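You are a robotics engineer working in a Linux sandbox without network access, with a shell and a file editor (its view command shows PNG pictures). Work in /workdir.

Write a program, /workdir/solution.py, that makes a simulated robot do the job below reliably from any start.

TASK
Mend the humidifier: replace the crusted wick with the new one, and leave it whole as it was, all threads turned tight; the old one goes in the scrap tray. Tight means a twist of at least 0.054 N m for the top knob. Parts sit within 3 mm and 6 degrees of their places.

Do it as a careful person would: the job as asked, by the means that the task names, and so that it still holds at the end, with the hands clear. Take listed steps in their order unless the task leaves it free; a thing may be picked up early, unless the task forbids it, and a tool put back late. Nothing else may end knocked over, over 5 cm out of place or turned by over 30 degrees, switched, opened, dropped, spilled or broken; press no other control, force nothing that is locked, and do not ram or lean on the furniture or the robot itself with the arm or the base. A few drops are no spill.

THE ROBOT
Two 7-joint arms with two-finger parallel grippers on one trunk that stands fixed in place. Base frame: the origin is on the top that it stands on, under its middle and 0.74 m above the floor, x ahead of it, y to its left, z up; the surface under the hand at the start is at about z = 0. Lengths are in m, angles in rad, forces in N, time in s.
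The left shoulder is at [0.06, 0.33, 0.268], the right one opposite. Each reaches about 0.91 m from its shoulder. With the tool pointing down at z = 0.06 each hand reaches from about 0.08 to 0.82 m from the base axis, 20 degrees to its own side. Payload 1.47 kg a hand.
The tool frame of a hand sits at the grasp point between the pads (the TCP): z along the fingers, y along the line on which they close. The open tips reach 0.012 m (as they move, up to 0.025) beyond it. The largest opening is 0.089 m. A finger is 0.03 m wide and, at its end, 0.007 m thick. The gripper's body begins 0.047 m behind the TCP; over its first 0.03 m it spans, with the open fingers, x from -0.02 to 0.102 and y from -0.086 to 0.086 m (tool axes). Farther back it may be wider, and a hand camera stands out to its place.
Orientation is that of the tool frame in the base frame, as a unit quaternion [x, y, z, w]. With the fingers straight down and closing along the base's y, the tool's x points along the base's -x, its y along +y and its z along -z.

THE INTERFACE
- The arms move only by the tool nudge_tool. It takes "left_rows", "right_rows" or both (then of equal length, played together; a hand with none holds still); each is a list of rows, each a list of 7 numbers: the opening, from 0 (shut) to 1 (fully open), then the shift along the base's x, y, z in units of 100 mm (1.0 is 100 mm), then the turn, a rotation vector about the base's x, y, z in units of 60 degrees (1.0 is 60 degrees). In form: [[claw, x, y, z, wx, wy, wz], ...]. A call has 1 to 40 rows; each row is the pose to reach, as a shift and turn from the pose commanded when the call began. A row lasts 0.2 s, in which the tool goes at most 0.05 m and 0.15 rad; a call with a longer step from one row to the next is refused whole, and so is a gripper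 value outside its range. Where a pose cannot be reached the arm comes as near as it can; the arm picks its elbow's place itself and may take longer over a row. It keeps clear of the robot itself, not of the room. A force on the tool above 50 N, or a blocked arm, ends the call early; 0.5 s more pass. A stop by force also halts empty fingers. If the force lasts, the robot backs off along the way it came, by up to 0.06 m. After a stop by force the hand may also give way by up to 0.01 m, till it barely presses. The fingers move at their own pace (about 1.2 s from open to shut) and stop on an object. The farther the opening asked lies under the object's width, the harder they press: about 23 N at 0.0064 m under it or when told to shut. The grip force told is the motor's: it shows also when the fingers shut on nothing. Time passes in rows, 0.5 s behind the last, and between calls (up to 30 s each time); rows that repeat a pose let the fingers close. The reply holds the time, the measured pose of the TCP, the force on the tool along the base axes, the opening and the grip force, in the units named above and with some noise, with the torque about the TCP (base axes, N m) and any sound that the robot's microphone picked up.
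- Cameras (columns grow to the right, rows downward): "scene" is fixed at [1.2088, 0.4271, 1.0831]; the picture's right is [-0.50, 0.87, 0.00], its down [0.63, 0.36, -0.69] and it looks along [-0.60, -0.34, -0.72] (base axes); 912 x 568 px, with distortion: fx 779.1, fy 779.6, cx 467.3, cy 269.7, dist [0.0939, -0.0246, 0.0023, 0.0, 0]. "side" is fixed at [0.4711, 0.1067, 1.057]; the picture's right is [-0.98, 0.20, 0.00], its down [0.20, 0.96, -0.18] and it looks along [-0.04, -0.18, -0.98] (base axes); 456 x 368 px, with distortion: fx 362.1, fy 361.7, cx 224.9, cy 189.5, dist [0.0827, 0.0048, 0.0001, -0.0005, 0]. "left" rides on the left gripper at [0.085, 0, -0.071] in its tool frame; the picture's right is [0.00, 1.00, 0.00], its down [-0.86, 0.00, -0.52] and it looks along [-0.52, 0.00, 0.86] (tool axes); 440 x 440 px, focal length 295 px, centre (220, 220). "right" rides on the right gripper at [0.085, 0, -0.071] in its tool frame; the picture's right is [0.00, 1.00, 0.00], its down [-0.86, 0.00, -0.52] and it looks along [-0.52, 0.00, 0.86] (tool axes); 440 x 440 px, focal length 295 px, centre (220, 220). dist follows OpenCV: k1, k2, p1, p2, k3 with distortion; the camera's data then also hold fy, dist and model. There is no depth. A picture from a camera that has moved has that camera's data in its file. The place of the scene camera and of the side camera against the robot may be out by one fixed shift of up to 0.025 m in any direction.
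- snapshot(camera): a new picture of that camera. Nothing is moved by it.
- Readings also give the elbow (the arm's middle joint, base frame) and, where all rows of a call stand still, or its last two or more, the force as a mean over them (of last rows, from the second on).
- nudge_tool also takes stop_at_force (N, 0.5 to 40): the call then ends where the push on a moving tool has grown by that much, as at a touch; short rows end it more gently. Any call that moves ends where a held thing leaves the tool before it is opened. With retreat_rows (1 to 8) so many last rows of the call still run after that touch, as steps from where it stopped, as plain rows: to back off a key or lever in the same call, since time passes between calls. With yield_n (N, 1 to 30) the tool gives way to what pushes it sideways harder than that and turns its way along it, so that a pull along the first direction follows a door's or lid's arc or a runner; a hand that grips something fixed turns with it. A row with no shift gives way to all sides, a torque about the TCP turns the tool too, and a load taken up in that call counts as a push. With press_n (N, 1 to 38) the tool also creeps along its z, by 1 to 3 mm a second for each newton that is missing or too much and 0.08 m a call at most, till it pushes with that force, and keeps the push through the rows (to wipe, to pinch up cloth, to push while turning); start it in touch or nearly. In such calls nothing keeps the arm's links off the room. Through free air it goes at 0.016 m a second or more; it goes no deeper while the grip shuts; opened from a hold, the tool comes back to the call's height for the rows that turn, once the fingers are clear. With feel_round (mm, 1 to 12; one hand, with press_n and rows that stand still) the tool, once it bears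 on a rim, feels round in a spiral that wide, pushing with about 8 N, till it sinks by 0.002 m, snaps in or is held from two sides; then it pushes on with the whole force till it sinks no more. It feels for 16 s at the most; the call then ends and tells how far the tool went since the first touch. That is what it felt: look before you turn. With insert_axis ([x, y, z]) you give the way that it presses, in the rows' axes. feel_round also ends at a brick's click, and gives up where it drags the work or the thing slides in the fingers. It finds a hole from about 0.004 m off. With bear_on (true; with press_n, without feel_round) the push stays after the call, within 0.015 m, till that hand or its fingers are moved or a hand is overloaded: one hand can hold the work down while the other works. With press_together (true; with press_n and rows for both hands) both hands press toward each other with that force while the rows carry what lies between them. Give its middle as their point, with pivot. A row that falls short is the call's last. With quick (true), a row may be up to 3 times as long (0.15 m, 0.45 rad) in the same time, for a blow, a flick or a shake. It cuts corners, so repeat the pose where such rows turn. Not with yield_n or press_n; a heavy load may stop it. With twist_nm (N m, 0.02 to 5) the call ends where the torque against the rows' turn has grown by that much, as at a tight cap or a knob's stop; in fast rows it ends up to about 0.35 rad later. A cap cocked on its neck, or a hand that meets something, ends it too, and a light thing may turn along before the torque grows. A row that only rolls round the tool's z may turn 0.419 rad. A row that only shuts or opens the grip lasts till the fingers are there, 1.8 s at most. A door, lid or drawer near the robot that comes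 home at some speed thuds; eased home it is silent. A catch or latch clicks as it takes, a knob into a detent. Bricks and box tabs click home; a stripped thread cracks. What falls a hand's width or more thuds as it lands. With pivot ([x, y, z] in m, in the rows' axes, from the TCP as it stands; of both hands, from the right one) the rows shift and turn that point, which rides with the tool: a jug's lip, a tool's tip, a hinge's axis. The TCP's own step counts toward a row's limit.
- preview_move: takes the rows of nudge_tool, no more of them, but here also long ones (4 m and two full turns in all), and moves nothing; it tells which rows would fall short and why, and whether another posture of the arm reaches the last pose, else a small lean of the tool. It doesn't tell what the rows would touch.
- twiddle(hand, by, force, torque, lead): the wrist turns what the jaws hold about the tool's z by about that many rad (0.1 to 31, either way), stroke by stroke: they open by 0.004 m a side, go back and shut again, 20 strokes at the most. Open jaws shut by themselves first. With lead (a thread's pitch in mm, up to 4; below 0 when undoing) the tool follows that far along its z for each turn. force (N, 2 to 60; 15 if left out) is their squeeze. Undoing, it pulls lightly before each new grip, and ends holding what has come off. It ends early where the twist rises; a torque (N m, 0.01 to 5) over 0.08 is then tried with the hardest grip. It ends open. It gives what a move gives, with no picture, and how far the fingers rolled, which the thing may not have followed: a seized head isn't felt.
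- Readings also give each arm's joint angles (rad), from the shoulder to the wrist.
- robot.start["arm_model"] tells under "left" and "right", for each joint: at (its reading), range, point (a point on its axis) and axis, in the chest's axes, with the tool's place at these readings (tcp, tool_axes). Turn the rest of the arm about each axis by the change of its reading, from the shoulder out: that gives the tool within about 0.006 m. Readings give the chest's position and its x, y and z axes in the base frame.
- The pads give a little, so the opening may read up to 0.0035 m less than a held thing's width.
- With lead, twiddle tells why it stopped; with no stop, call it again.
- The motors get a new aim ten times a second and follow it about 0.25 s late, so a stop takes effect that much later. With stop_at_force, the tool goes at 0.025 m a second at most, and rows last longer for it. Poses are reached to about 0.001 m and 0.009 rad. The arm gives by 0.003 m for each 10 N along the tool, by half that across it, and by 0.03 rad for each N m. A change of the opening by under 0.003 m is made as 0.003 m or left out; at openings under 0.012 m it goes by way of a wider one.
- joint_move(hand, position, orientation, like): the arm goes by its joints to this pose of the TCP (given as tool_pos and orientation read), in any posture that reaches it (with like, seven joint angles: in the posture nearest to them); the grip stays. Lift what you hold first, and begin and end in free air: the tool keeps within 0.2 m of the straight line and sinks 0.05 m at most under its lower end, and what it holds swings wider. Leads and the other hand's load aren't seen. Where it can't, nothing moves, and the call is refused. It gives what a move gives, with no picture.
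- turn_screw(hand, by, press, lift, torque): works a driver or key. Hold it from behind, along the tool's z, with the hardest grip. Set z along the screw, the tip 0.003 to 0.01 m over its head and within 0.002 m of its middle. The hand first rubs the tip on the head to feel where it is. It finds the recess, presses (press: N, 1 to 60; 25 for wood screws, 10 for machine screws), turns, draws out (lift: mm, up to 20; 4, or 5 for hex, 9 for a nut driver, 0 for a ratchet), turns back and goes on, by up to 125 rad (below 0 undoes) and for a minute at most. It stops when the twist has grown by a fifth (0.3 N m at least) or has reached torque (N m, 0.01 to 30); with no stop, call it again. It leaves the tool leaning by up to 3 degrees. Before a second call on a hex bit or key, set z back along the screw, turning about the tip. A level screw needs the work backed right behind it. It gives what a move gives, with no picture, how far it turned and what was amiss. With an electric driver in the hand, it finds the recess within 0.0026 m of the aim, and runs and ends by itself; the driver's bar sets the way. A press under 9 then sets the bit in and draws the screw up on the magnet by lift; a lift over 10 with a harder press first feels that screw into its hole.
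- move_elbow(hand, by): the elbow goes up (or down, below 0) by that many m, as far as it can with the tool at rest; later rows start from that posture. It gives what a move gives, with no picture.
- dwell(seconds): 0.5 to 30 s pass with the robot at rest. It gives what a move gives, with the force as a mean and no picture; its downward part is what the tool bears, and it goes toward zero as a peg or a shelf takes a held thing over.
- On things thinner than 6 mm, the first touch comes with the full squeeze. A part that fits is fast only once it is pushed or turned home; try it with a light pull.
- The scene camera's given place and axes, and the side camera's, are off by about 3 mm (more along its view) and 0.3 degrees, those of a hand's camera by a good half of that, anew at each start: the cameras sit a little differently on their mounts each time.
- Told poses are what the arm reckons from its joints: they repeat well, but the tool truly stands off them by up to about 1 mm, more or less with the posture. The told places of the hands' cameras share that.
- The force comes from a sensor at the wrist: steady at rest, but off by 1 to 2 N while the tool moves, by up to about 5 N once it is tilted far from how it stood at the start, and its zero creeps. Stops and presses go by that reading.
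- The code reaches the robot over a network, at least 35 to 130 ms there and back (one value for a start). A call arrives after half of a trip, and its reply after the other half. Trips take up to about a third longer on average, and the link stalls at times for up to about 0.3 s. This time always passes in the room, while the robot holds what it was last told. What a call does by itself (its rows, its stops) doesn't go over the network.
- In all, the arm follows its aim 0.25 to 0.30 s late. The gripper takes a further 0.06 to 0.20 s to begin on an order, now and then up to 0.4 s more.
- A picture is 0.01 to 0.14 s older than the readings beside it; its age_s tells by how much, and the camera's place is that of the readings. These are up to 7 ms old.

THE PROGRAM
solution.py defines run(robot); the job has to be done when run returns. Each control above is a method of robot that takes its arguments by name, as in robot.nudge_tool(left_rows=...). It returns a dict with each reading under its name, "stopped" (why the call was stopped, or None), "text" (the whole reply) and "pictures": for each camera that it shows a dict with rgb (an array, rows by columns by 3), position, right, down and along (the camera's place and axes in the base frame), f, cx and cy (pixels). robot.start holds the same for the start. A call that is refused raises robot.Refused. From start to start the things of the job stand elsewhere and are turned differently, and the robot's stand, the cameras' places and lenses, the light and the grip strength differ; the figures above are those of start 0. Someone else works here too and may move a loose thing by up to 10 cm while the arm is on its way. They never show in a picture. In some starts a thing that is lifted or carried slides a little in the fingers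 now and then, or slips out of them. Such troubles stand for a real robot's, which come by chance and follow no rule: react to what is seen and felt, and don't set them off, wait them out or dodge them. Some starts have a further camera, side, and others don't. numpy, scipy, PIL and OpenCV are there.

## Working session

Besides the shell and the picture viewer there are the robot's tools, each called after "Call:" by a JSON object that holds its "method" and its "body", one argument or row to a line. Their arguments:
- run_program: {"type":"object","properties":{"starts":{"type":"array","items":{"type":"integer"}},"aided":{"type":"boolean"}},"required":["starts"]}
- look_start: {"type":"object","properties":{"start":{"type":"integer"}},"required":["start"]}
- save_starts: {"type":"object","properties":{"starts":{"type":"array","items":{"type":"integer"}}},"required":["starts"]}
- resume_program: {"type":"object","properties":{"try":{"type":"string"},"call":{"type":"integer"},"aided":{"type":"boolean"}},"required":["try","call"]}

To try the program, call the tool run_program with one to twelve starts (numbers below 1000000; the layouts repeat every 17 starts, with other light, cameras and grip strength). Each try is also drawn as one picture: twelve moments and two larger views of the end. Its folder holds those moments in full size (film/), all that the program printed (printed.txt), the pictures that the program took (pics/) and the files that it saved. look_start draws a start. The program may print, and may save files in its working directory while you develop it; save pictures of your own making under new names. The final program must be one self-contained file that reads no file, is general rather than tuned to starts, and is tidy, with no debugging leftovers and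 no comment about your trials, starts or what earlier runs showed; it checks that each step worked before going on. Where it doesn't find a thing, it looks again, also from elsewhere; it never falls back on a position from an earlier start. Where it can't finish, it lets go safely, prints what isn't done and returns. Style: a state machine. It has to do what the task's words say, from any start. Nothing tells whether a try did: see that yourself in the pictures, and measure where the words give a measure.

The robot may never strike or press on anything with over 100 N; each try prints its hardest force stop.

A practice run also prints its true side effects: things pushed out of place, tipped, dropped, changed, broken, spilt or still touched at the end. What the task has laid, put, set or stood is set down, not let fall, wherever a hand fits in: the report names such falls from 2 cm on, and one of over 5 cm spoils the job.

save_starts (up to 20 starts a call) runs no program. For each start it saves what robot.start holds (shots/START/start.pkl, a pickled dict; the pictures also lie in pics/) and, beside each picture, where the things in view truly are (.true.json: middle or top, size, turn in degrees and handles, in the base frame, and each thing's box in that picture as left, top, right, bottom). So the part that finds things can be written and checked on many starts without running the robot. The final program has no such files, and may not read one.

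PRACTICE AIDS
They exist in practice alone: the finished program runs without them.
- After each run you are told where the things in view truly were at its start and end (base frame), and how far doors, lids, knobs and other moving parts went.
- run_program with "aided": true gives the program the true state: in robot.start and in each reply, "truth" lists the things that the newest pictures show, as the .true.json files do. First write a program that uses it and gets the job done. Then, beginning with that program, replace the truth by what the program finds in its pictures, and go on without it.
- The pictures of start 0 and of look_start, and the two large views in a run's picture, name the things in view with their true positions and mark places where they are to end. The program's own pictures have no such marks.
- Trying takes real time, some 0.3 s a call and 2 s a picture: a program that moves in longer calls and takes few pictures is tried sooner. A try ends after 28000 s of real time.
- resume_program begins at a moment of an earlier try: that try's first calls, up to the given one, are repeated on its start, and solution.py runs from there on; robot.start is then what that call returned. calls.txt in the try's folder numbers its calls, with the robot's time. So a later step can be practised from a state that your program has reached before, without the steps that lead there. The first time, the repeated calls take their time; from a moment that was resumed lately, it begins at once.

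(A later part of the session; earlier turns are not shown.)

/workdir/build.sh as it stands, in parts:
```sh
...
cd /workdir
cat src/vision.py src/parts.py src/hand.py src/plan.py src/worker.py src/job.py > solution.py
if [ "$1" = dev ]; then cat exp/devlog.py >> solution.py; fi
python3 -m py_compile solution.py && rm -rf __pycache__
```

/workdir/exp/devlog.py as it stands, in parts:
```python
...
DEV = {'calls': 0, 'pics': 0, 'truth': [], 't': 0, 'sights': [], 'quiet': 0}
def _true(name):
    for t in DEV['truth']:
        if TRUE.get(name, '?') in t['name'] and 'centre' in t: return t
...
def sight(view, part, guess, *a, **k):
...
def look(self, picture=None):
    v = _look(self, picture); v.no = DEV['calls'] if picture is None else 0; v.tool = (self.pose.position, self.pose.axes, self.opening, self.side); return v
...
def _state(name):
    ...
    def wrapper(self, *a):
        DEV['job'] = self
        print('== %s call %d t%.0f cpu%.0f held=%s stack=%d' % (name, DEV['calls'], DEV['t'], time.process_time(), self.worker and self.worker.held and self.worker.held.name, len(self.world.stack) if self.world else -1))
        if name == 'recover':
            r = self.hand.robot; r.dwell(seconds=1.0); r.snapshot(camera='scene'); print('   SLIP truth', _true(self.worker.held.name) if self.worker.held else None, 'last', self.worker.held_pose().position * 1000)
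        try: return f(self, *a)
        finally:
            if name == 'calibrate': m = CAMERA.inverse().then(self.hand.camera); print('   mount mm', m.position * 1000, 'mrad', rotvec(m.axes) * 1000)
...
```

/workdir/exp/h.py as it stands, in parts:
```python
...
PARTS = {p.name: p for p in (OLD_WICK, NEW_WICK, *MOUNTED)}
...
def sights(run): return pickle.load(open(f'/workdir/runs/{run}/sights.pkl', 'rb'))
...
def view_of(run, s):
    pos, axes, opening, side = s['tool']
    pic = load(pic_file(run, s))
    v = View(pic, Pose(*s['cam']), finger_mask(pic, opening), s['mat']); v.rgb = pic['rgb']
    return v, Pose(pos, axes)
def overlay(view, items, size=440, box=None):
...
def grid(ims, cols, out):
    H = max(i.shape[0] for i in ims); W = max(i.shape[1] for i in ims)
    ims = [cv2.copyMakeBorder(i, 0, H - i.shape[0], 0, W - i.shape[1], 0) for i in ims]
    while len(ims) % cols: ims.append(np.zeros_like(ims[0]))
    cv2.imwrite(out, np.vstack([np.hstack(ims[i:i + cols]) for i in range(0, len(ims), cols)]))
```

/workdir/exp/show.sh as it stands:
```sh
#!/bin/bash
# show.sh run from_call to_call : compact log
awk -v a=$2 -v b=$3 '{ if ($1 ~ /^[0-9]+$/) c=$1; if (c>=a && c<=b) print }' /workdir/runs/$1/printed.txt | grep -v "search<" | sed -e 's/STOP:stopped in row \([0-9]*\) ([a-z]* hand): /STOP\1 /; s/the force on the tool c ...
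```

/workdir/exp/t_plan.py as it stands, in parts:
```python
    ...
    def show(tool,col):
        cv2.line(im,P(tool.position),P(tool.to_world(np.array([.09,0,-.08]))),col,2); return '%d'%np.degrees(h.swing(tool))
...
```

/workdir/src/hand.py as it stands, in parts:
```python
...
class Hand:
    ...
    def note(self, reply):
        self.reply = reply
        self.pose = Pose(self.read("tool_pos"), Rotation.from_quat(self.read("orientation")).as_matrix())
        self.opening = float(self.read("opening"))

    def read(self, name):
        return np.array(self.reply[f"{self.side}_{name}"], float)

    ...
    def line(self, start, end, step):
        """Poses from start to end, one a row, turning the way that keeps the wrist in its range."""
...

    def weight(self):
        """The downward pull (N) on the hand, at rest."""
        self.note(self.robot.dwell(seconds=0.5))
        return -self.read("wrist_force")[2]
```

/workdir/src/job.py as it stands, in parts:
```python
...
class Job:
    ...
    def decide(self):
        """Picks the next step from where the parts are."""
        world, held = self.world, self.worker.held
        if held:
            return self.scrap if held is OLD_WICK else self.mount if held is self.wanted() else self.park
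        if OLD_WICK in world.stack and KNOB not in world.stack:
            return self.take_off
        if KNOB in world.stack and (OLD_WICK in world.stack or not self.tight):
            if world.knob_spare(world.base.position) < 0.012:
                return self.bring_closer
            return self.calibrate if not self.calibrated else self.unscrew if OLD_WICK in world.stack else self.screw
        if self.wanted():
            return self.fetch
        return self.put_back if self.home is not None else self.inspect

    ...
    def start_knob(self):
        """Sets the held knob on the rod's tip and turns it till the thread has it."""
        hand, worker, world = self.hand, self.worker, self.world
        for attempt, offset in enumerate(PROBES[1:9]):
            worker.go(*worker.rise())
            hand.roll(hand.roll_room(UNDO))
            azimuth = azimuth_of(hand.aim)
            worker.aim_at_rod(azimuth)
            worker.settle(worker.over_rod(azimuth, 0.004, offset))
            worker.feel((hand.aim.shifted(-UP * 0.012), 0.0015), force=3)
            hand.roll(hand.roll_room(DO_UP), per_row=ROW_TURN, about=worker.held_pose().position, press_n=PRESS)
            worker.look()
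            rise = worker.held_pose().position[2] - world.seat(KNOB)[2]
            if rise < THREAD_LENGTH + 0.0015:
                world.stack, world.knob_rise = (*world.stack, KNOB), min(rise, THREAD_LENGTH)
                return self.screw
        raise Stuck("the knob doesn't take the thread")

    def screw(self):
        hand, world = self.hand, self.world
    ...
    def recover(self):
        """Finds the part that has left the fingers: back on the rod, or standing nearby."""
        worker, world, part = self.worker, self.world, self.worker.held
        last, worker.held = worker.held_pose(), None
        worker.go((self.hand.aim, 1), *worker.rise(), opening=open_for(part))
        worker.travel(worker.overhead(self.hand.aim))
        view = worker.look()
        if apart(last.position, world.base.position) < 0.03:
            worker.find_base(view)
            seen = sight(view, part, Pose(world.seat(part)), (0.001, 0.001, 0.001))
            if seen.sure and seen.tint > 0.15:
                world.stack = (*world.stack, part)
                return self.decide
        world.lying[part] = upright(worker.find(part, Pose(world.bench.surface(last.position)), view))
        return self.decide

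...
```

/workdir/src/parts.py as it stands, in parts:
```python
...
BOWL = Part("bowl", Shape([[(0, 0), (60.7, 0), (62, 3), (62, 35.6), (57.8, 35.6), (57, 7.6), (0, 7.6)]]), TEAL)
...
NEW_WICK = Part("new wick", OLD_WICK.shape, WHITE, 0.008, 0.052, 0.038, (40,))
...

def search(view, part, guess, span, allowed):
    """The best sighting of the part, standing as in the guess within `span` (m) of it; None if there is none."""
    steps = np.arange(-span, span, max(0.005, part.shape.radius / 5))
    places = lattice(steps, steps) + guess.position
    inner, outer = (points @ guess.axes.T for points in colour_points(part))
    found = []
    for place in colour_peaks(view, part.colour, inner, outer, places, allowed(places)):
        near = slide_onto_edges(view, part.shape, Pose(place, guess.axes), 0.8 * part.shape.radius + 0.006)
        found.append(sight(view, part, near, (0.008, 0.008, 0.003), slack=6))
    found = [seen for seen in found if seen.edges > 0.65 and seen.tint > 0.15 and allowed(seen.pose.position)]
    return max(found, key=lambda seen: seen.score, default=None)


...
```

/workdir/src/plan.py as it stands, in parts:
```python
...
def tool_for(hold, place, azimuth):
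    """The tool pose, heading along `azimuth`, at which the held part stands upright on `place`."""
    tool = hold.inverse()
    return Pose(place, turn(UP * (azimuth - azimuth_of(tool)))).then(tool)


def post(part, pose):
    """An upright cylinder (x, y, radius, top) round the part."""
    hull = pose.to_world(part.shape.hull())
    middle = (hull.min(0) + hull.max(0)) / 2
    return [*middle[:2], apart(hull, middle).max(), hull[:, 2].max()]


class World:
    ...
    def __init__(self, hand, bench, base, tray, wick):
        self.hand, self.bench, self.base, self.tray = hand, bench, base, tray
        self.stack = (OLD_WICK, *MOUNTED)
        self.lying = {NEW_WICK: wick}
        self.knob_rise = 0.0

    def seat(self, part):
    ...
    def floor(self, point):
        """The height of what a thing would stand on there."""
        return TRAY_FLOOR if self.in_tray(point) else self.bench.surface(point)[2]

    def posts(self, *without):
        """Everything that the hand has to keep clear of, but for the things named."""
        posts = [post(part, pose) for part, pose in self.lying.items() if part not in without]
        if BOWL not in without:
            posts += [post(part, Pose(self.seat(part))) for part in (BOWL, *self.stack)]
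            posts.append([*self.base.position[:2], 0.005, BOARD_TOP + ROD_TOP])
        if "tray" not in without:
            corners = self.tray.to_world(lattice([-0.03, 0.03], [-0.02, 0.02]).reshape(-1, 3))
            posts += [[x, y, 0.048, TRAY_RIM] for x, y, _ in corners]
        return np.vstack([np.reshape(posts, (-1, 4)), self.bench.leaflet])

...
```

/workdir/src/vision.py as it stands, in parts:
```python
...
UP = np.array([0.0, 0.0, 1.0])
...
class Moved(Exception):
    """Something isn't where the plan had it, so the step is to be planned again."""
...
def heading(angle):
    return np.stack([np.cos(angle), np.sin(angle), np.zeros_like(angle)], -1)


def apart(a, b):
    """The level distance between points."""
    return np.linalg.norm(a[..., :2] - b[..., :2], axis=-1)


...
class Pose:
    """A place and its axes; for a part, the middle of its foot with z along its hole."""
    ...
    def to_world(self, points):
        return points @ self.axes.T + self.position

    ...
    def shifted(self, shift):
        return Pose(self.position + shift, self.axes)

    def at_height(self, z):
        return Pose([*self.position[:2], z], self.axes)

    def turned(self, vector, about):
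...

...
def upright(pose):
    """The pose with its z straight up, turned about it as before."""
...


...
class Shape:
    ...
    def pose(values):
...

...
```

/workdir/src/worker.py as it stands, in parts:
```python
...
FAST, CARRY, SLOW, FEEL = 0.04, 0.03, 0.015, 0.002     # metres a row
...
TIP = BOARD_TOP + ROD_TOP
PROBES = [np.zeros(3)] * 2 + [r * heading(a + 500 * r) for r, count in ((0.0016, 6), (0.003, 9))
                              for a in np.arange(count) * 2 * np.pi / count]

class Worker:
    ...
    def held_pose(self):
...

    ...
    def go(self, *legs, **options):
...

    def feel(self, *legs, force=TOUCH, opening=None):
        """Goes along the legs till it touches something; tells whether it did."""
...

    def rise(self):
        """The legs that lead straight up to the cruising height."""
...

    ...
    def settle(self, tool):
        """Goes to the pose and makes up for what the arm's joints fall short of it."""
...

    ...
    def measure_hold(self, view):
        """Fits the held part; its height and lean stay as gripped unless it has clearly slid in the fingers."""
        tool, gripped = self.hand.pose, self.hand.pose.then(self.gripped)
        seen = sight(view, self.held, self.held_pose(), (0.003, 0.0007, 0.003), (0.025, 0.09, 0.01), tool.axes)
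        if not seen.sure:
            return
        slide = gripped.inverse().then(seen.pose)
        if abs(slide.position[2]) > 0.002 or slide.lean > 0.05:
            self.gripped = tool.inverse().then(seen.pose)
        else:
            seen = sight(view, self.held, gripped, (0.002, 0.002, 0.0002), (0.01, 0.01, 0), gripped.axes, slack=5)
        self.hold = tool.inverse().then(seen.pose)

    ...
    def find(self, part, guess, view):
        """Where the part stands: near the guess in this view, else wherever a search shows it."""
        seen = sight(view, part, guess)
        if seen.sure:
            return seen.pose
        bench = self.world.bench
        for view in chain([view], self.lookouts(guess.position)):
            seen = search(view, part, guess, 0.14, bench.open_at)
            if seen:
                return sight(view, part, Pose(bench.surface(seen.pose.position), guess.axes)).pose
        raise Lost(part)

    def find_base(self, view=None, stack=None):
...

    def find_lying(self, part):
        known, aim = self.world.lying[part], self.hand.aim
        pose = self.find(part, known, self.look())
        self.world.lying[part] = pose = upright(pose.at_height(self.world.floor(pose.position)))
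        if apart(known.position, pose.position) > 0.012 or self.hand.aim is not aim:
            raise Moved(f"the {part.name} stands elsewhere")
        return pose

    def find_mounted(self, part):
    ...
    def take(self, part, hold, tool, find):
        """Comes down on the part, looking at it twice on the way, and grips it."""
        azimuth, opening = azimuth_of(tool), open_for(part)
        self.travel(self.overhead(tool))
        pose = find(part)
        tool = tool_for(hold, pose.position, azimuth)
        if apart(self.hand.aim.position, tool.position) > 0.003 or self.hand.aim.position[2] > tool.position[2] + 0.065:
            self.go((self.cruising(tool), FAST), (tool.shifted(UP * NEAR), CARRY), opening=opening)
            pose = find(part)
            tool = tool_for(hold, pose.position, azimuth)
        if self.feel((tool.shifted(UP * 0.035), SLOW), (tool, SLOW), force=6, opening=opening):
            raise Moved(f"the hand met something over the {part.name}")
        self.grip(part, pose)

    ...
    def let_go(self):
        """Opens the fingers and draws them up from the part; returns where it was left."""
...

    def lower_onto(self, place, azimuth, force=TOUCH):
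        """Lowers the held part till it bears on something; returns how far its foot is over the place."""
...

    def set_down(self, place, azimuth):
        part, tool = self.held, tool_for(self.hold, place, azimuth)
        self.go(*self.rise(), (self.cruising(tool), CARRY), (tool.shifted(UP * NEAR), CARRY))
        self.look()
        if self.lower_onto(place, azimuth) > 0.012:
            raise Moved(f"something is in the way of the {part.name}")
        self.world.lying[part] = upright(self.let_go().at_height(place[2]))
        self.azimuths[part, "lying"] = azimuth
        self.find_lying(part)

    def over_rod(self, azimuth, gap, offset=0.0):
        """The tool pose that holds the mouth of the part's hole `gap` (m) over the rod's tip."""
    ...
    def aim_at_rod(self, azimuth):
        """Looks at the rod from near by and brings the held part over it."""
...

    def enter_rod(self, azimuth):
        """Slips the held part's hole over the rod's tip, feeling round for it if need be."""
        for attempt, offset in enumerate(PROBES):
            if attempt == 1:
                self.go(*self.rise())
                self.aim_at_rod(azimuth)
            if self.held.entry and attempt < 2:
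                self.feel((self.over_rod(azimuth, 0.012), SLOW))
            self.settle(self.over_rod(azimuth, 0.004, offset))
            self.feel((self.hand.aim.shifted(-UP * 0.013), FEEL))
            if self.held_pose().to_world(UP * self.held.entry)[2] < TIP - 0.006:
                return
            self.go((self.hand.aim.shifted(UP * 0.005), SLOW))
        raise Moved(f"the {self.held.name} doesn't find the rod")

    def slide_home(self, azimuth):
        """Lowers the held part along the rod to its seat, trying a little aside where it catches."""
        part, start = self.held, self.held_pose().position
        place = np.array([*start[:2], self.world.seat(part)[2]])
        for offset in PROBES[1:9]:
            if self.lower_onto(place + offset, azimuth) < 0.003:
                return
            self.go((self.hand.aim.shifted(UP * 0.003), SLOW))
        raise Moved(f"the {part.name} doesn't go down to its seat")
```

View /workdir/tmp/a.png

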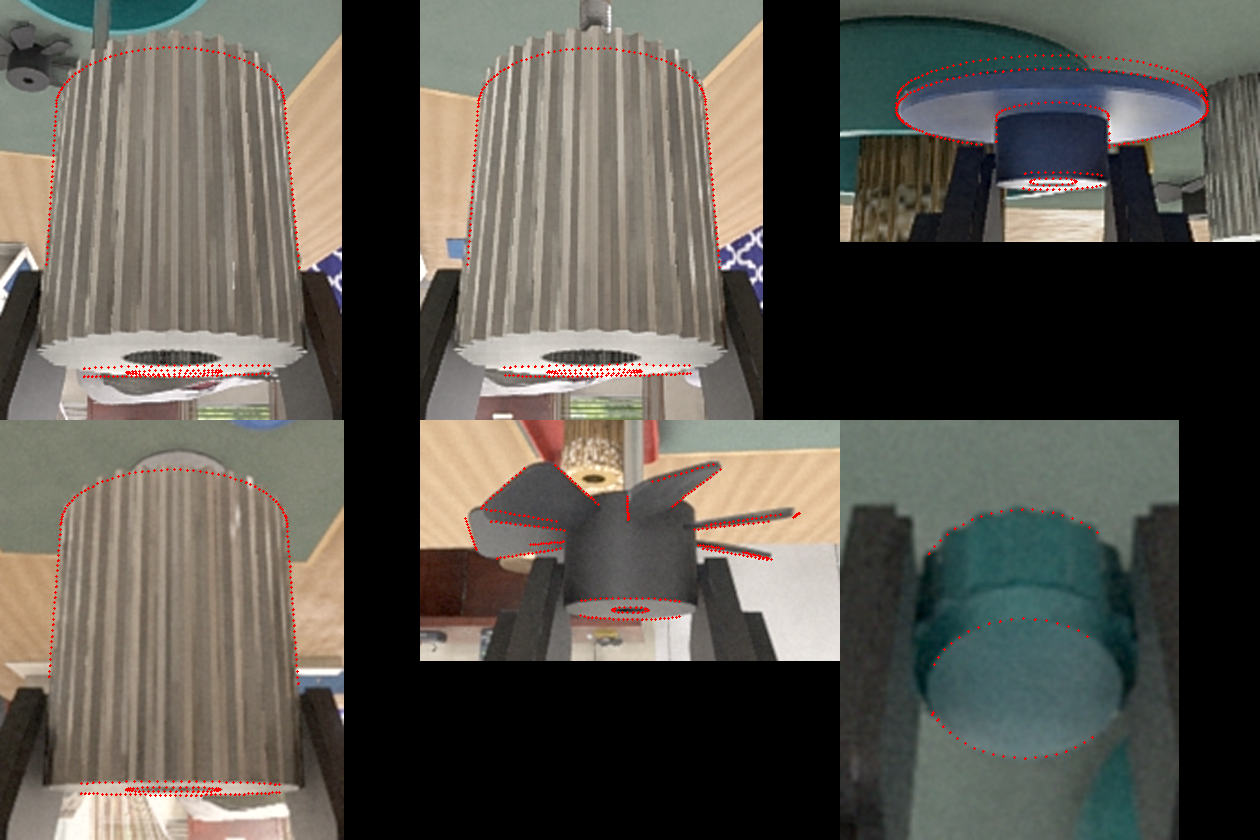

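```bash
cd /workdir && cat > tmp/t1.py <<'EOF'
exec(open('/workdir/exp/h.py').read())
ims=[]
for run,pic in (('013_start14',171),('013_start14',187),('013_start14',199)):
    c=[s for s in sights(run) if s['pic']>=pic and s['part']=='humidifier'][0]
    v,tool=view_of(run,c); b=Pose(*c['pose'])
    items=[(BOWL.shape,b)]+([(NEW_WICK.shape,b.shifted(UP*.008))] if pic>180 else [])
    ims.append(overlay(v,items,500))
grid(ims,3,'/workdir/tmp/a.png')
EOF
python3 tmp/t1.py
```

```text
(no output)
```

View /workdir/tmp/a.png

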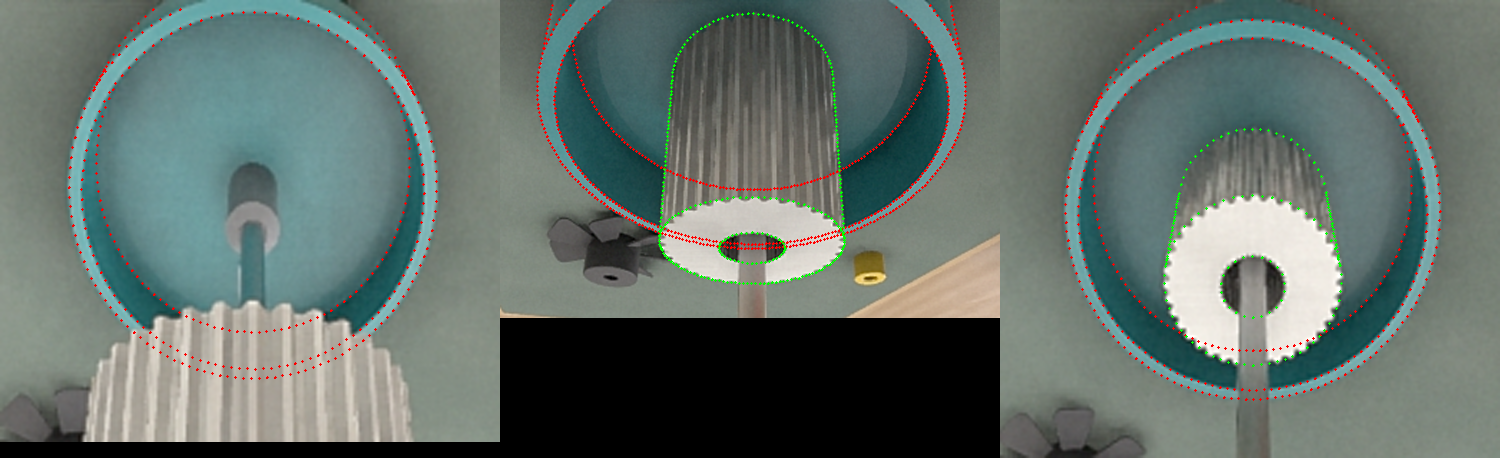

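```bash
cd /workdir && cat > exp/t_hold.py <<'EOF'
exec(open('/workdir/exp/h.py').read())
import time, collections
from multiprocessing import Pool
cv2.setNumThreads(1)
def sight_held(view, part, guess, tool):
    loose = (0.003, 0.0007, 0.003), (0.025, 0.09, 0.01), tool.axes
    best = sight(view, part, guess, *loose)
    if best.edges > 0.85: return best, best
    first = best
    pads = tool.to_world(0.01 * UP)
    tries = [guess.turned(tool.axes[:, 1] * pitch, pads).shifted(tool.axes[:, 2] * slide) for pitch in (-0.12, 0, 0.12) for slide in (0, 0.007)]
    other = max((sight(view, part, pose, *loose, slack=20) for pose in tries), key=lambda seen: seen.edges)
    other = sight(view, part, other.pose, *loose, slack=4)
    return first, other if other.edges > first.edges + 0.08 else first
def job(a):
    run, s, k = a
    v, tool = view_of(run, s); part = PARTS[s['part']]; g = Pose(*s['guess']); out = []
    t0 = time.process_time(); first, best = sight_held(v, part, g, tool); dt = time.process_time() - t0
    def diff(p, q): return np.linalg.norm(p.position - q.position) * 1000, np.degrees(np.arccos(np.clip(p.axes[:, 2] @ q.axes[:, 2], -1, 1)))
    if best is not first: out.append('%s p%d %s e %.2f->%.2f moved %.1f mm %.1f deg; lean %.0f true %s' % (run, s['pic'], part.name, first.edges, best.edges, *diff(first.pose, best.pose), np.degrees(best.pose.lean), s['true'] and s['true']['tilt']))
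    rng = np.random.default_rng(k); a = rng.uniform(0, 2 * np.pi); r = rng.uniform(0.003, 0.009)
    d = tool.axes @ [r * np.cos(a) * .6, 0, -abs(r * np.sin(a))]
    g2 = best.pose.turned(tool.axes[:, 1] * rng.uniform(-.17, .17), tool.to_world(.01 * UP)).shifted(d)
    f2, b2 = sight_held(v, part, g2, tool)
    return out, part.name, diff(f2.pose, best.pose), diff(b2.pose, best.pose), dt, b2.sure
if __name__ == '__main__':
    jobs = []
    for d in sorted(glob.glob('/workdir/runs/013*')):
        run = d.split('/')[-1]; last = None
        for s in sights(run):
            if s['why'].startswith('measure_hold') and s['pic'] != last: jobs.append((run, s, len(jobs))); last = s['pic']
    res = Pool(os.cpu_count()).map(job, jobs, 8); by = collections.defaultdict(list)
    for out, name, d1, d2, dt, sure in res:
        for o in out: print(o)
        by[name].append((*d1, *d2, dt, sure))
    for n, a in by.items():
        a = np.array(a); print('%-10s n%d single ok %.2f  multi ok %.2f  wrong&sure %.2f time %.2f' % (n, len(a), np.mean((a[:, 0] < 1.5) & (a[:, 1] < 2.5)), np.mean((a[:, 2] < 1.5) & (a[:, 3] < 2.5)), np.mean(((a[:, 2] > 2.5) | (a[:, 3] > 4)) & (a[:, 5] > 0)), a[:, 4].mean()))
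EOF
nproc; export OMP_NUM_THREADS=1 OPENBLAS_NUM_THREADS=1; time python3 exp/t_hold.py
```

```text
2
013_start1 p204 new wick e 0.68->0.81 moved 1.1 mm 2.3 deg; lean 3 true 0
013_start11 p162 old wick e 0.61->0.75 moved 1.5 mm 2.7 deg; lean 24 true 26
013_start12 p145 retainer e 0.55->0.75 moved 1.8 mm 3.1 deg; lean 5 true 5
013_start14 p168 new wick e 0.50->0.82 moved 6.7 mm 6.0 deg; lean 5 true 5
013_start14 p171 new wick e 0.52->0.84 moved 2.4 mm 5.5 deg; lean 21 true 21
013_start14 p173 new wick e 0.52->0.81 moved 5.7 mm 5.8 deg; lean 6 true 5
013_start14 p175 new wick e 0.53->0.81 moved 5.4 mm 5.9 deg; lean 6 true 6
013_start14 p227 fan e 0.64->0.73 moved 0.2 mm 0.3 deg; lean 0 true 0
013_start3 p173 new wick e 0.64->0.80 moved 5.0 mm 1.9 deg; lean 2 true 2
013_start3 p175 new wick e 0.64->0.79 moved 4.9 mm 1.9 deg; lean 2 true 2
013_start4 p157 old wick e 0.67->0.87 moved 3.3 mm 0.9 deg; lean 2 true 0
013_start4 p162 old wick e 0.79->0.89 moved 0.1 mm 0.2 deg; lean 2 true 0
013_start7 p151 old wick e 0.56->0.83 moved 2.5 mm 2.5 deg; lean 3 true 0
013_start7 p154 old wick e 0.64->0.79 moved 0.3 mm 0.9 deg; lean 28 true 26
013_start7 p171 new wick e 0.64->0.76 moved 5.6 mm 2.8 deg; lean 29 true 26
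013_start7 p175 new wick e 0.72->0.86 moved 2.5 mm 4.2 deg; lean 3 true 0
knob       n60 single ok 0.63  multi ok 0.93  wrong&sure 0.05 time 0.01
deflector  n62 single ok 0.94  multi ok 1.00  wrong&sure 0.00 time 0.09
housing    n62 single ok 0.26  multi ok 1.00  wrong&sure 0.00 time 0.16
spacer     n60 single ok 0.65  multi ok 0.98  wrong&sure 0.00 time 0.01
fan        n80 single ok 0.14  multi ok 0.69  wrong&sure 0.17 time 0.56
retainer   n72 single ok 0.35  multi ok 1.00  wrong&sure 0.00 time 0.07
old wick   n36 single ok 0.08  multi ok 0.81  wrong&sure 0.14 time 0.09
new wick   n48 single ok 0.15  multi ok 0.42  wrong&sure 0.38 time 0.09
real	1m26.103s
user	2m44.488s
sys	0m2.562s
```

```bash
cd /workdir && cp -r src tmp/src_v1 && python3 - <<'EOF'
import re
def sub(path, old, new, count=1):
    s = open(path).read()
    assert old in s, (path, old)
    open(path, 'w').write(s.replace(old, new, count))

# ---- parts: multi-start fit of a held part
sub('src/parts.py', '''def search(view, part, guess, span, allowed):''', '''def sight_held(view, part, guess, tool):
    """Fits a part between the fingers, where it may have slid along the pads and turned about their line."""
    free = (0.003, 0.0007, 0.003), (0.025, 0.09, 0.01), tool.axes
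    seen = sight(view, part, guess, *free)
    if seen.edges > 0.85:
        return seen
    slid = [guess.turned(pitch * tool.axes[:, 1], tool.to_world(0.01 * UP)).shifted(slide * tool.axes[:, 2])
            for pitch in (-0.12, 0, 0.12) for slide in (0, 0.007)]
    other = max((sight(view, part, pose, *free, slack=20) for pose in slid), key=lambda other: other.edges)
    other = sight(view, part, other.pose, *free)
    return other if other.edges > seen.edges + 0.1 else seen


def search(view, part, guess, span, allowed):''')

# ---- worker
sub('src/worker.py', '''sight(view, self.held, self.held_pose(), (0.003, 0.0007, 0.003), (0.025, 0.09, 0.01), tool.axes)''',
    '''sight_held(view, self.held, self.held_pose(), tool)''')
sub('src/worker.py', '''        seen = sight(view, part, guess)
        if seen.sure:
            return seen.pose
        bench = self.world.bench
''', '''        seen = sight(view, part, guess)
        if seen.sure:
            return seen.pose
        bench = self.world.bench
''')
sub('src/worker.py', '''        pose = self.find(part, known, self.look())
        self.world.lying[part] = pose = upright(pose.at_height(self.world.floor(pose.position)))
        if apart(known.position, pose.position) > 0.012 or self.hand.aim is not aim:
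            raise Moved(f"the {part.name} stands elsewhere")
        return pose
''', '''        pose = self.find(part, known, self.look())
        self.world.lying[part] = pose = upright(pose.at_height(self.world.floor(pose.position)))
        if apart(known.position, pose.position) > 0.012 or self.hand.aim is not aim:
            raise Moved(f"the {part.name} stands elsewhere")
        return pose
''')
sub('src/worker.py', '''            pose = find(part)
            tool = tool_for(hold, pose.position, azimuth)
        if self.feel(''', '''            first, pose = pose, find(part)
            if apart(first.position, pose.position) > 0.004:
                raise Moved(f"the {part.name} is not at rest")
            tool = tool_for(hold, pose.position, azimuth)
        if self.feel(''')
s = open('src/worker.py').read()
i = s.index('    def enter_rod(')
s = s[:i] + '''    def enter_rod(self, azimuth):
        """Slips the held part's hole over the rod's tip, feeling round for it if need be; tells whether it did."""
        for attempt, offset in enumerate([CENTRE, *PROBES]):
            if attempt == 1:
                self.go(*self.rise())
                self.aim_at_rod(azimuth)
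            if self.held.entry and attempt < 2:
                self.feel((self.over_rod(azimuth, 0.012), SLOW))
            self.settle(self.over_rod(azimuth, 0.004, offset))
            self.feel((self.hand.aim.shifted(-UP * 0.013), FEEL))
            if self.held_pose().to_world(UP * self.held.entry)[2] < TIP - 0.006:
                return True
            self.go((self.hand.aim.shifted(UP * 0.005), SLOW))
        return False

    def slide_home(self, azimuth, free):
        """Lowers the held part along the rod, easing it aside where it catches; tells whether it got to its seat.

        `free` is the force reading with the part hanging free.
        """
        seat, best, probe = self.world.seat(self.held)[2], np.inf, 0
        place = self.held_pose().at_height(seat).position
        while probe < len(PROBES):
            gap = self.lower_onto(place + PROBES[probe], azimuth, force=5)
            if gap < 0.003 or (gap < 0.008 and probe > 5):
                return True
            probe += 1
            if gap < best - 0.002:
                push = np.clip(self.hand.force - free, -2.5, 2.5) * [1, 1, 0]
                place, best, probe = self.held_pose().at_height(seat).position + 0.0004 * push, gap, 0
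            self.go((self.hand.aim.shifted(UP * 0.003), SLOW))
        return False
'''
s = s.replace('''PROBES = [np.zeros(3)] * 2 + [r * heading(a + 500 * r) for r, count in ((0.0016, 6), (0.003, 9))
                              for a in np.arange(count) * 2 * np.pi / count]''',
'''CENTRE = np.zeros(3)
PROBES = [CENTRE] + [radius * heading(2 * np.pi * (k + offset) / count)
                     for radius, count, offset in ((0.0015, 6, 0), (0.0028, 9, 0.5)) for k in range(count)]''')
s = s.replace('''        if self.lower_onto(place, azimuth) > 0.012:
            raise Moved''', '''        if self.lower_onto(place, azimuth) > 0.012:
            self.world.obstacles.append(post(part, self.held_pose()))
            raise Moved''')
open('src/worker.py', 'w').write(s)

sub('src/hand.py', '''        self.opening = float(self.read("opening"))
''', '''        self.opening, self.force = float(self.read("opening")), self.read("wrist_force")
''')
sub('src/hand.py', '''

    def weight(self):
        """The downward pull (N) on the hand, at rest."""
        self.note(self.robot.dwell(seconds=0.5))
        return -self.read("wrist_force")[2]
''', '\n')
sub('src/plan.py', '''        self.knob_rise = 0.0
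''', '''        self.obstacles = list(bench.leaflet)
        self.knob_rise = 0.0
''')
sub('src/plan.py', '''np.vstack([np.reshape(posts, (-1, 4)), self.bench.leaflet])''', '''np.reshape(posts + self.obstacles, (-1, 4))''')

# ---- job
sub('src/job.py', '''        worker.aim_at_rod(azimuth)
        worker.enter_rod(azimuth)
        worker.slide_home(azimuth)
        worker.let_go()
        world.stack = (*world.stack, part)
        worker.find_base()
        return self.decide
''', '''        worker.aim_at_rod(azimuth)
        free = self.hand.force
        if not (worker.enter_rod(azimuth) and worker.slide_home(azimuth, free)):
            print(f"The {part.name} doesn't go on as it is held.")
            return self.park
        worker.let_go()
        world.stack = (*world.stack, part)
        view = worker.look()
        worker.find_base(view)
        sight(view, part, Pose(world.seat(part)), (0.001, 0.001, 0.003), (0.02, 0.02, 0))
        return self.decide
''')
sub('src/job.py', 'enumerate(PROBES[1:9])', 'enumerate(PROBES[:8])')
sub('src/job.py', '''        if held:
            return self.scrap''', '''        if held in world.stack:
            self.worker.let_go()
        elif held:
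            return self.scrap''')
sub('src/job.py', '''        last, worker.held = worker.held_pose(), None
''', '''        if part is None or part in world.stack:
            return self.decide
        last, worker.held = worker.held_pose(), None
''')

# ---- dev log to file
s = open('exp/devlog.py').read()
s = s.replace("def _true(name):", '''_LOG = open('log.txt', 'w'); _print = print
def log(*a): _print(*a, file=_LOG, flush=True)
def print(*a): _print(*a); log(*a)
def _true(name):''')
s = re.sub(r"(?<![_a-z])print\('(      see|   %d|== %s|   mount|   PREVIEW)", r"log('\1", s)
s = s.replace("if name == 'recover':", "if name == 'recover' and self.worker.held:")
open('exp/devlog.py', 'w').write(s)
s = open('exp/show.sh').read().replace('printed.txt', 'log.txt'); open('exp/show.sh', 'w').write(s)
EOF
grep -n "log(\|print(" exp/devlog.py | cut -c1-80; ./build.sh dev
```

```text
10:def log(*a): _print(*a, file=_LOG, flush=True)
11:def print(*a): _print(*a); log(*a)
29:    log('      see p%d %s %s d%s lean %.1f e%.2f c%.2f %s [%s]' % (getattr(vi
40:    log('   %d t%.1f %s n%d p%s miss%s az%.0f sw%.0f ti%.0f F%s Tz%.2f o%.1f 
48:        log('== %s call %d t%.0f cpu%.0f held=%s stack=%d' % (name, DEV['call
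50:            r = self.hand.robot; r.dwell(seconds=1.0); r.snapshot(camera='sce
53:            if name == 'calibrate': m = CAMERA.inverse().then(self.hand.camer
66:            if name == 'preview_move' and 'every row is in reach' not in rep:
73:    except Exception: print(traceback.format_exc())
74:    print('END t', DEV['t'], 'calls', DEV['calls'], 'cpu', time.process_time(
```

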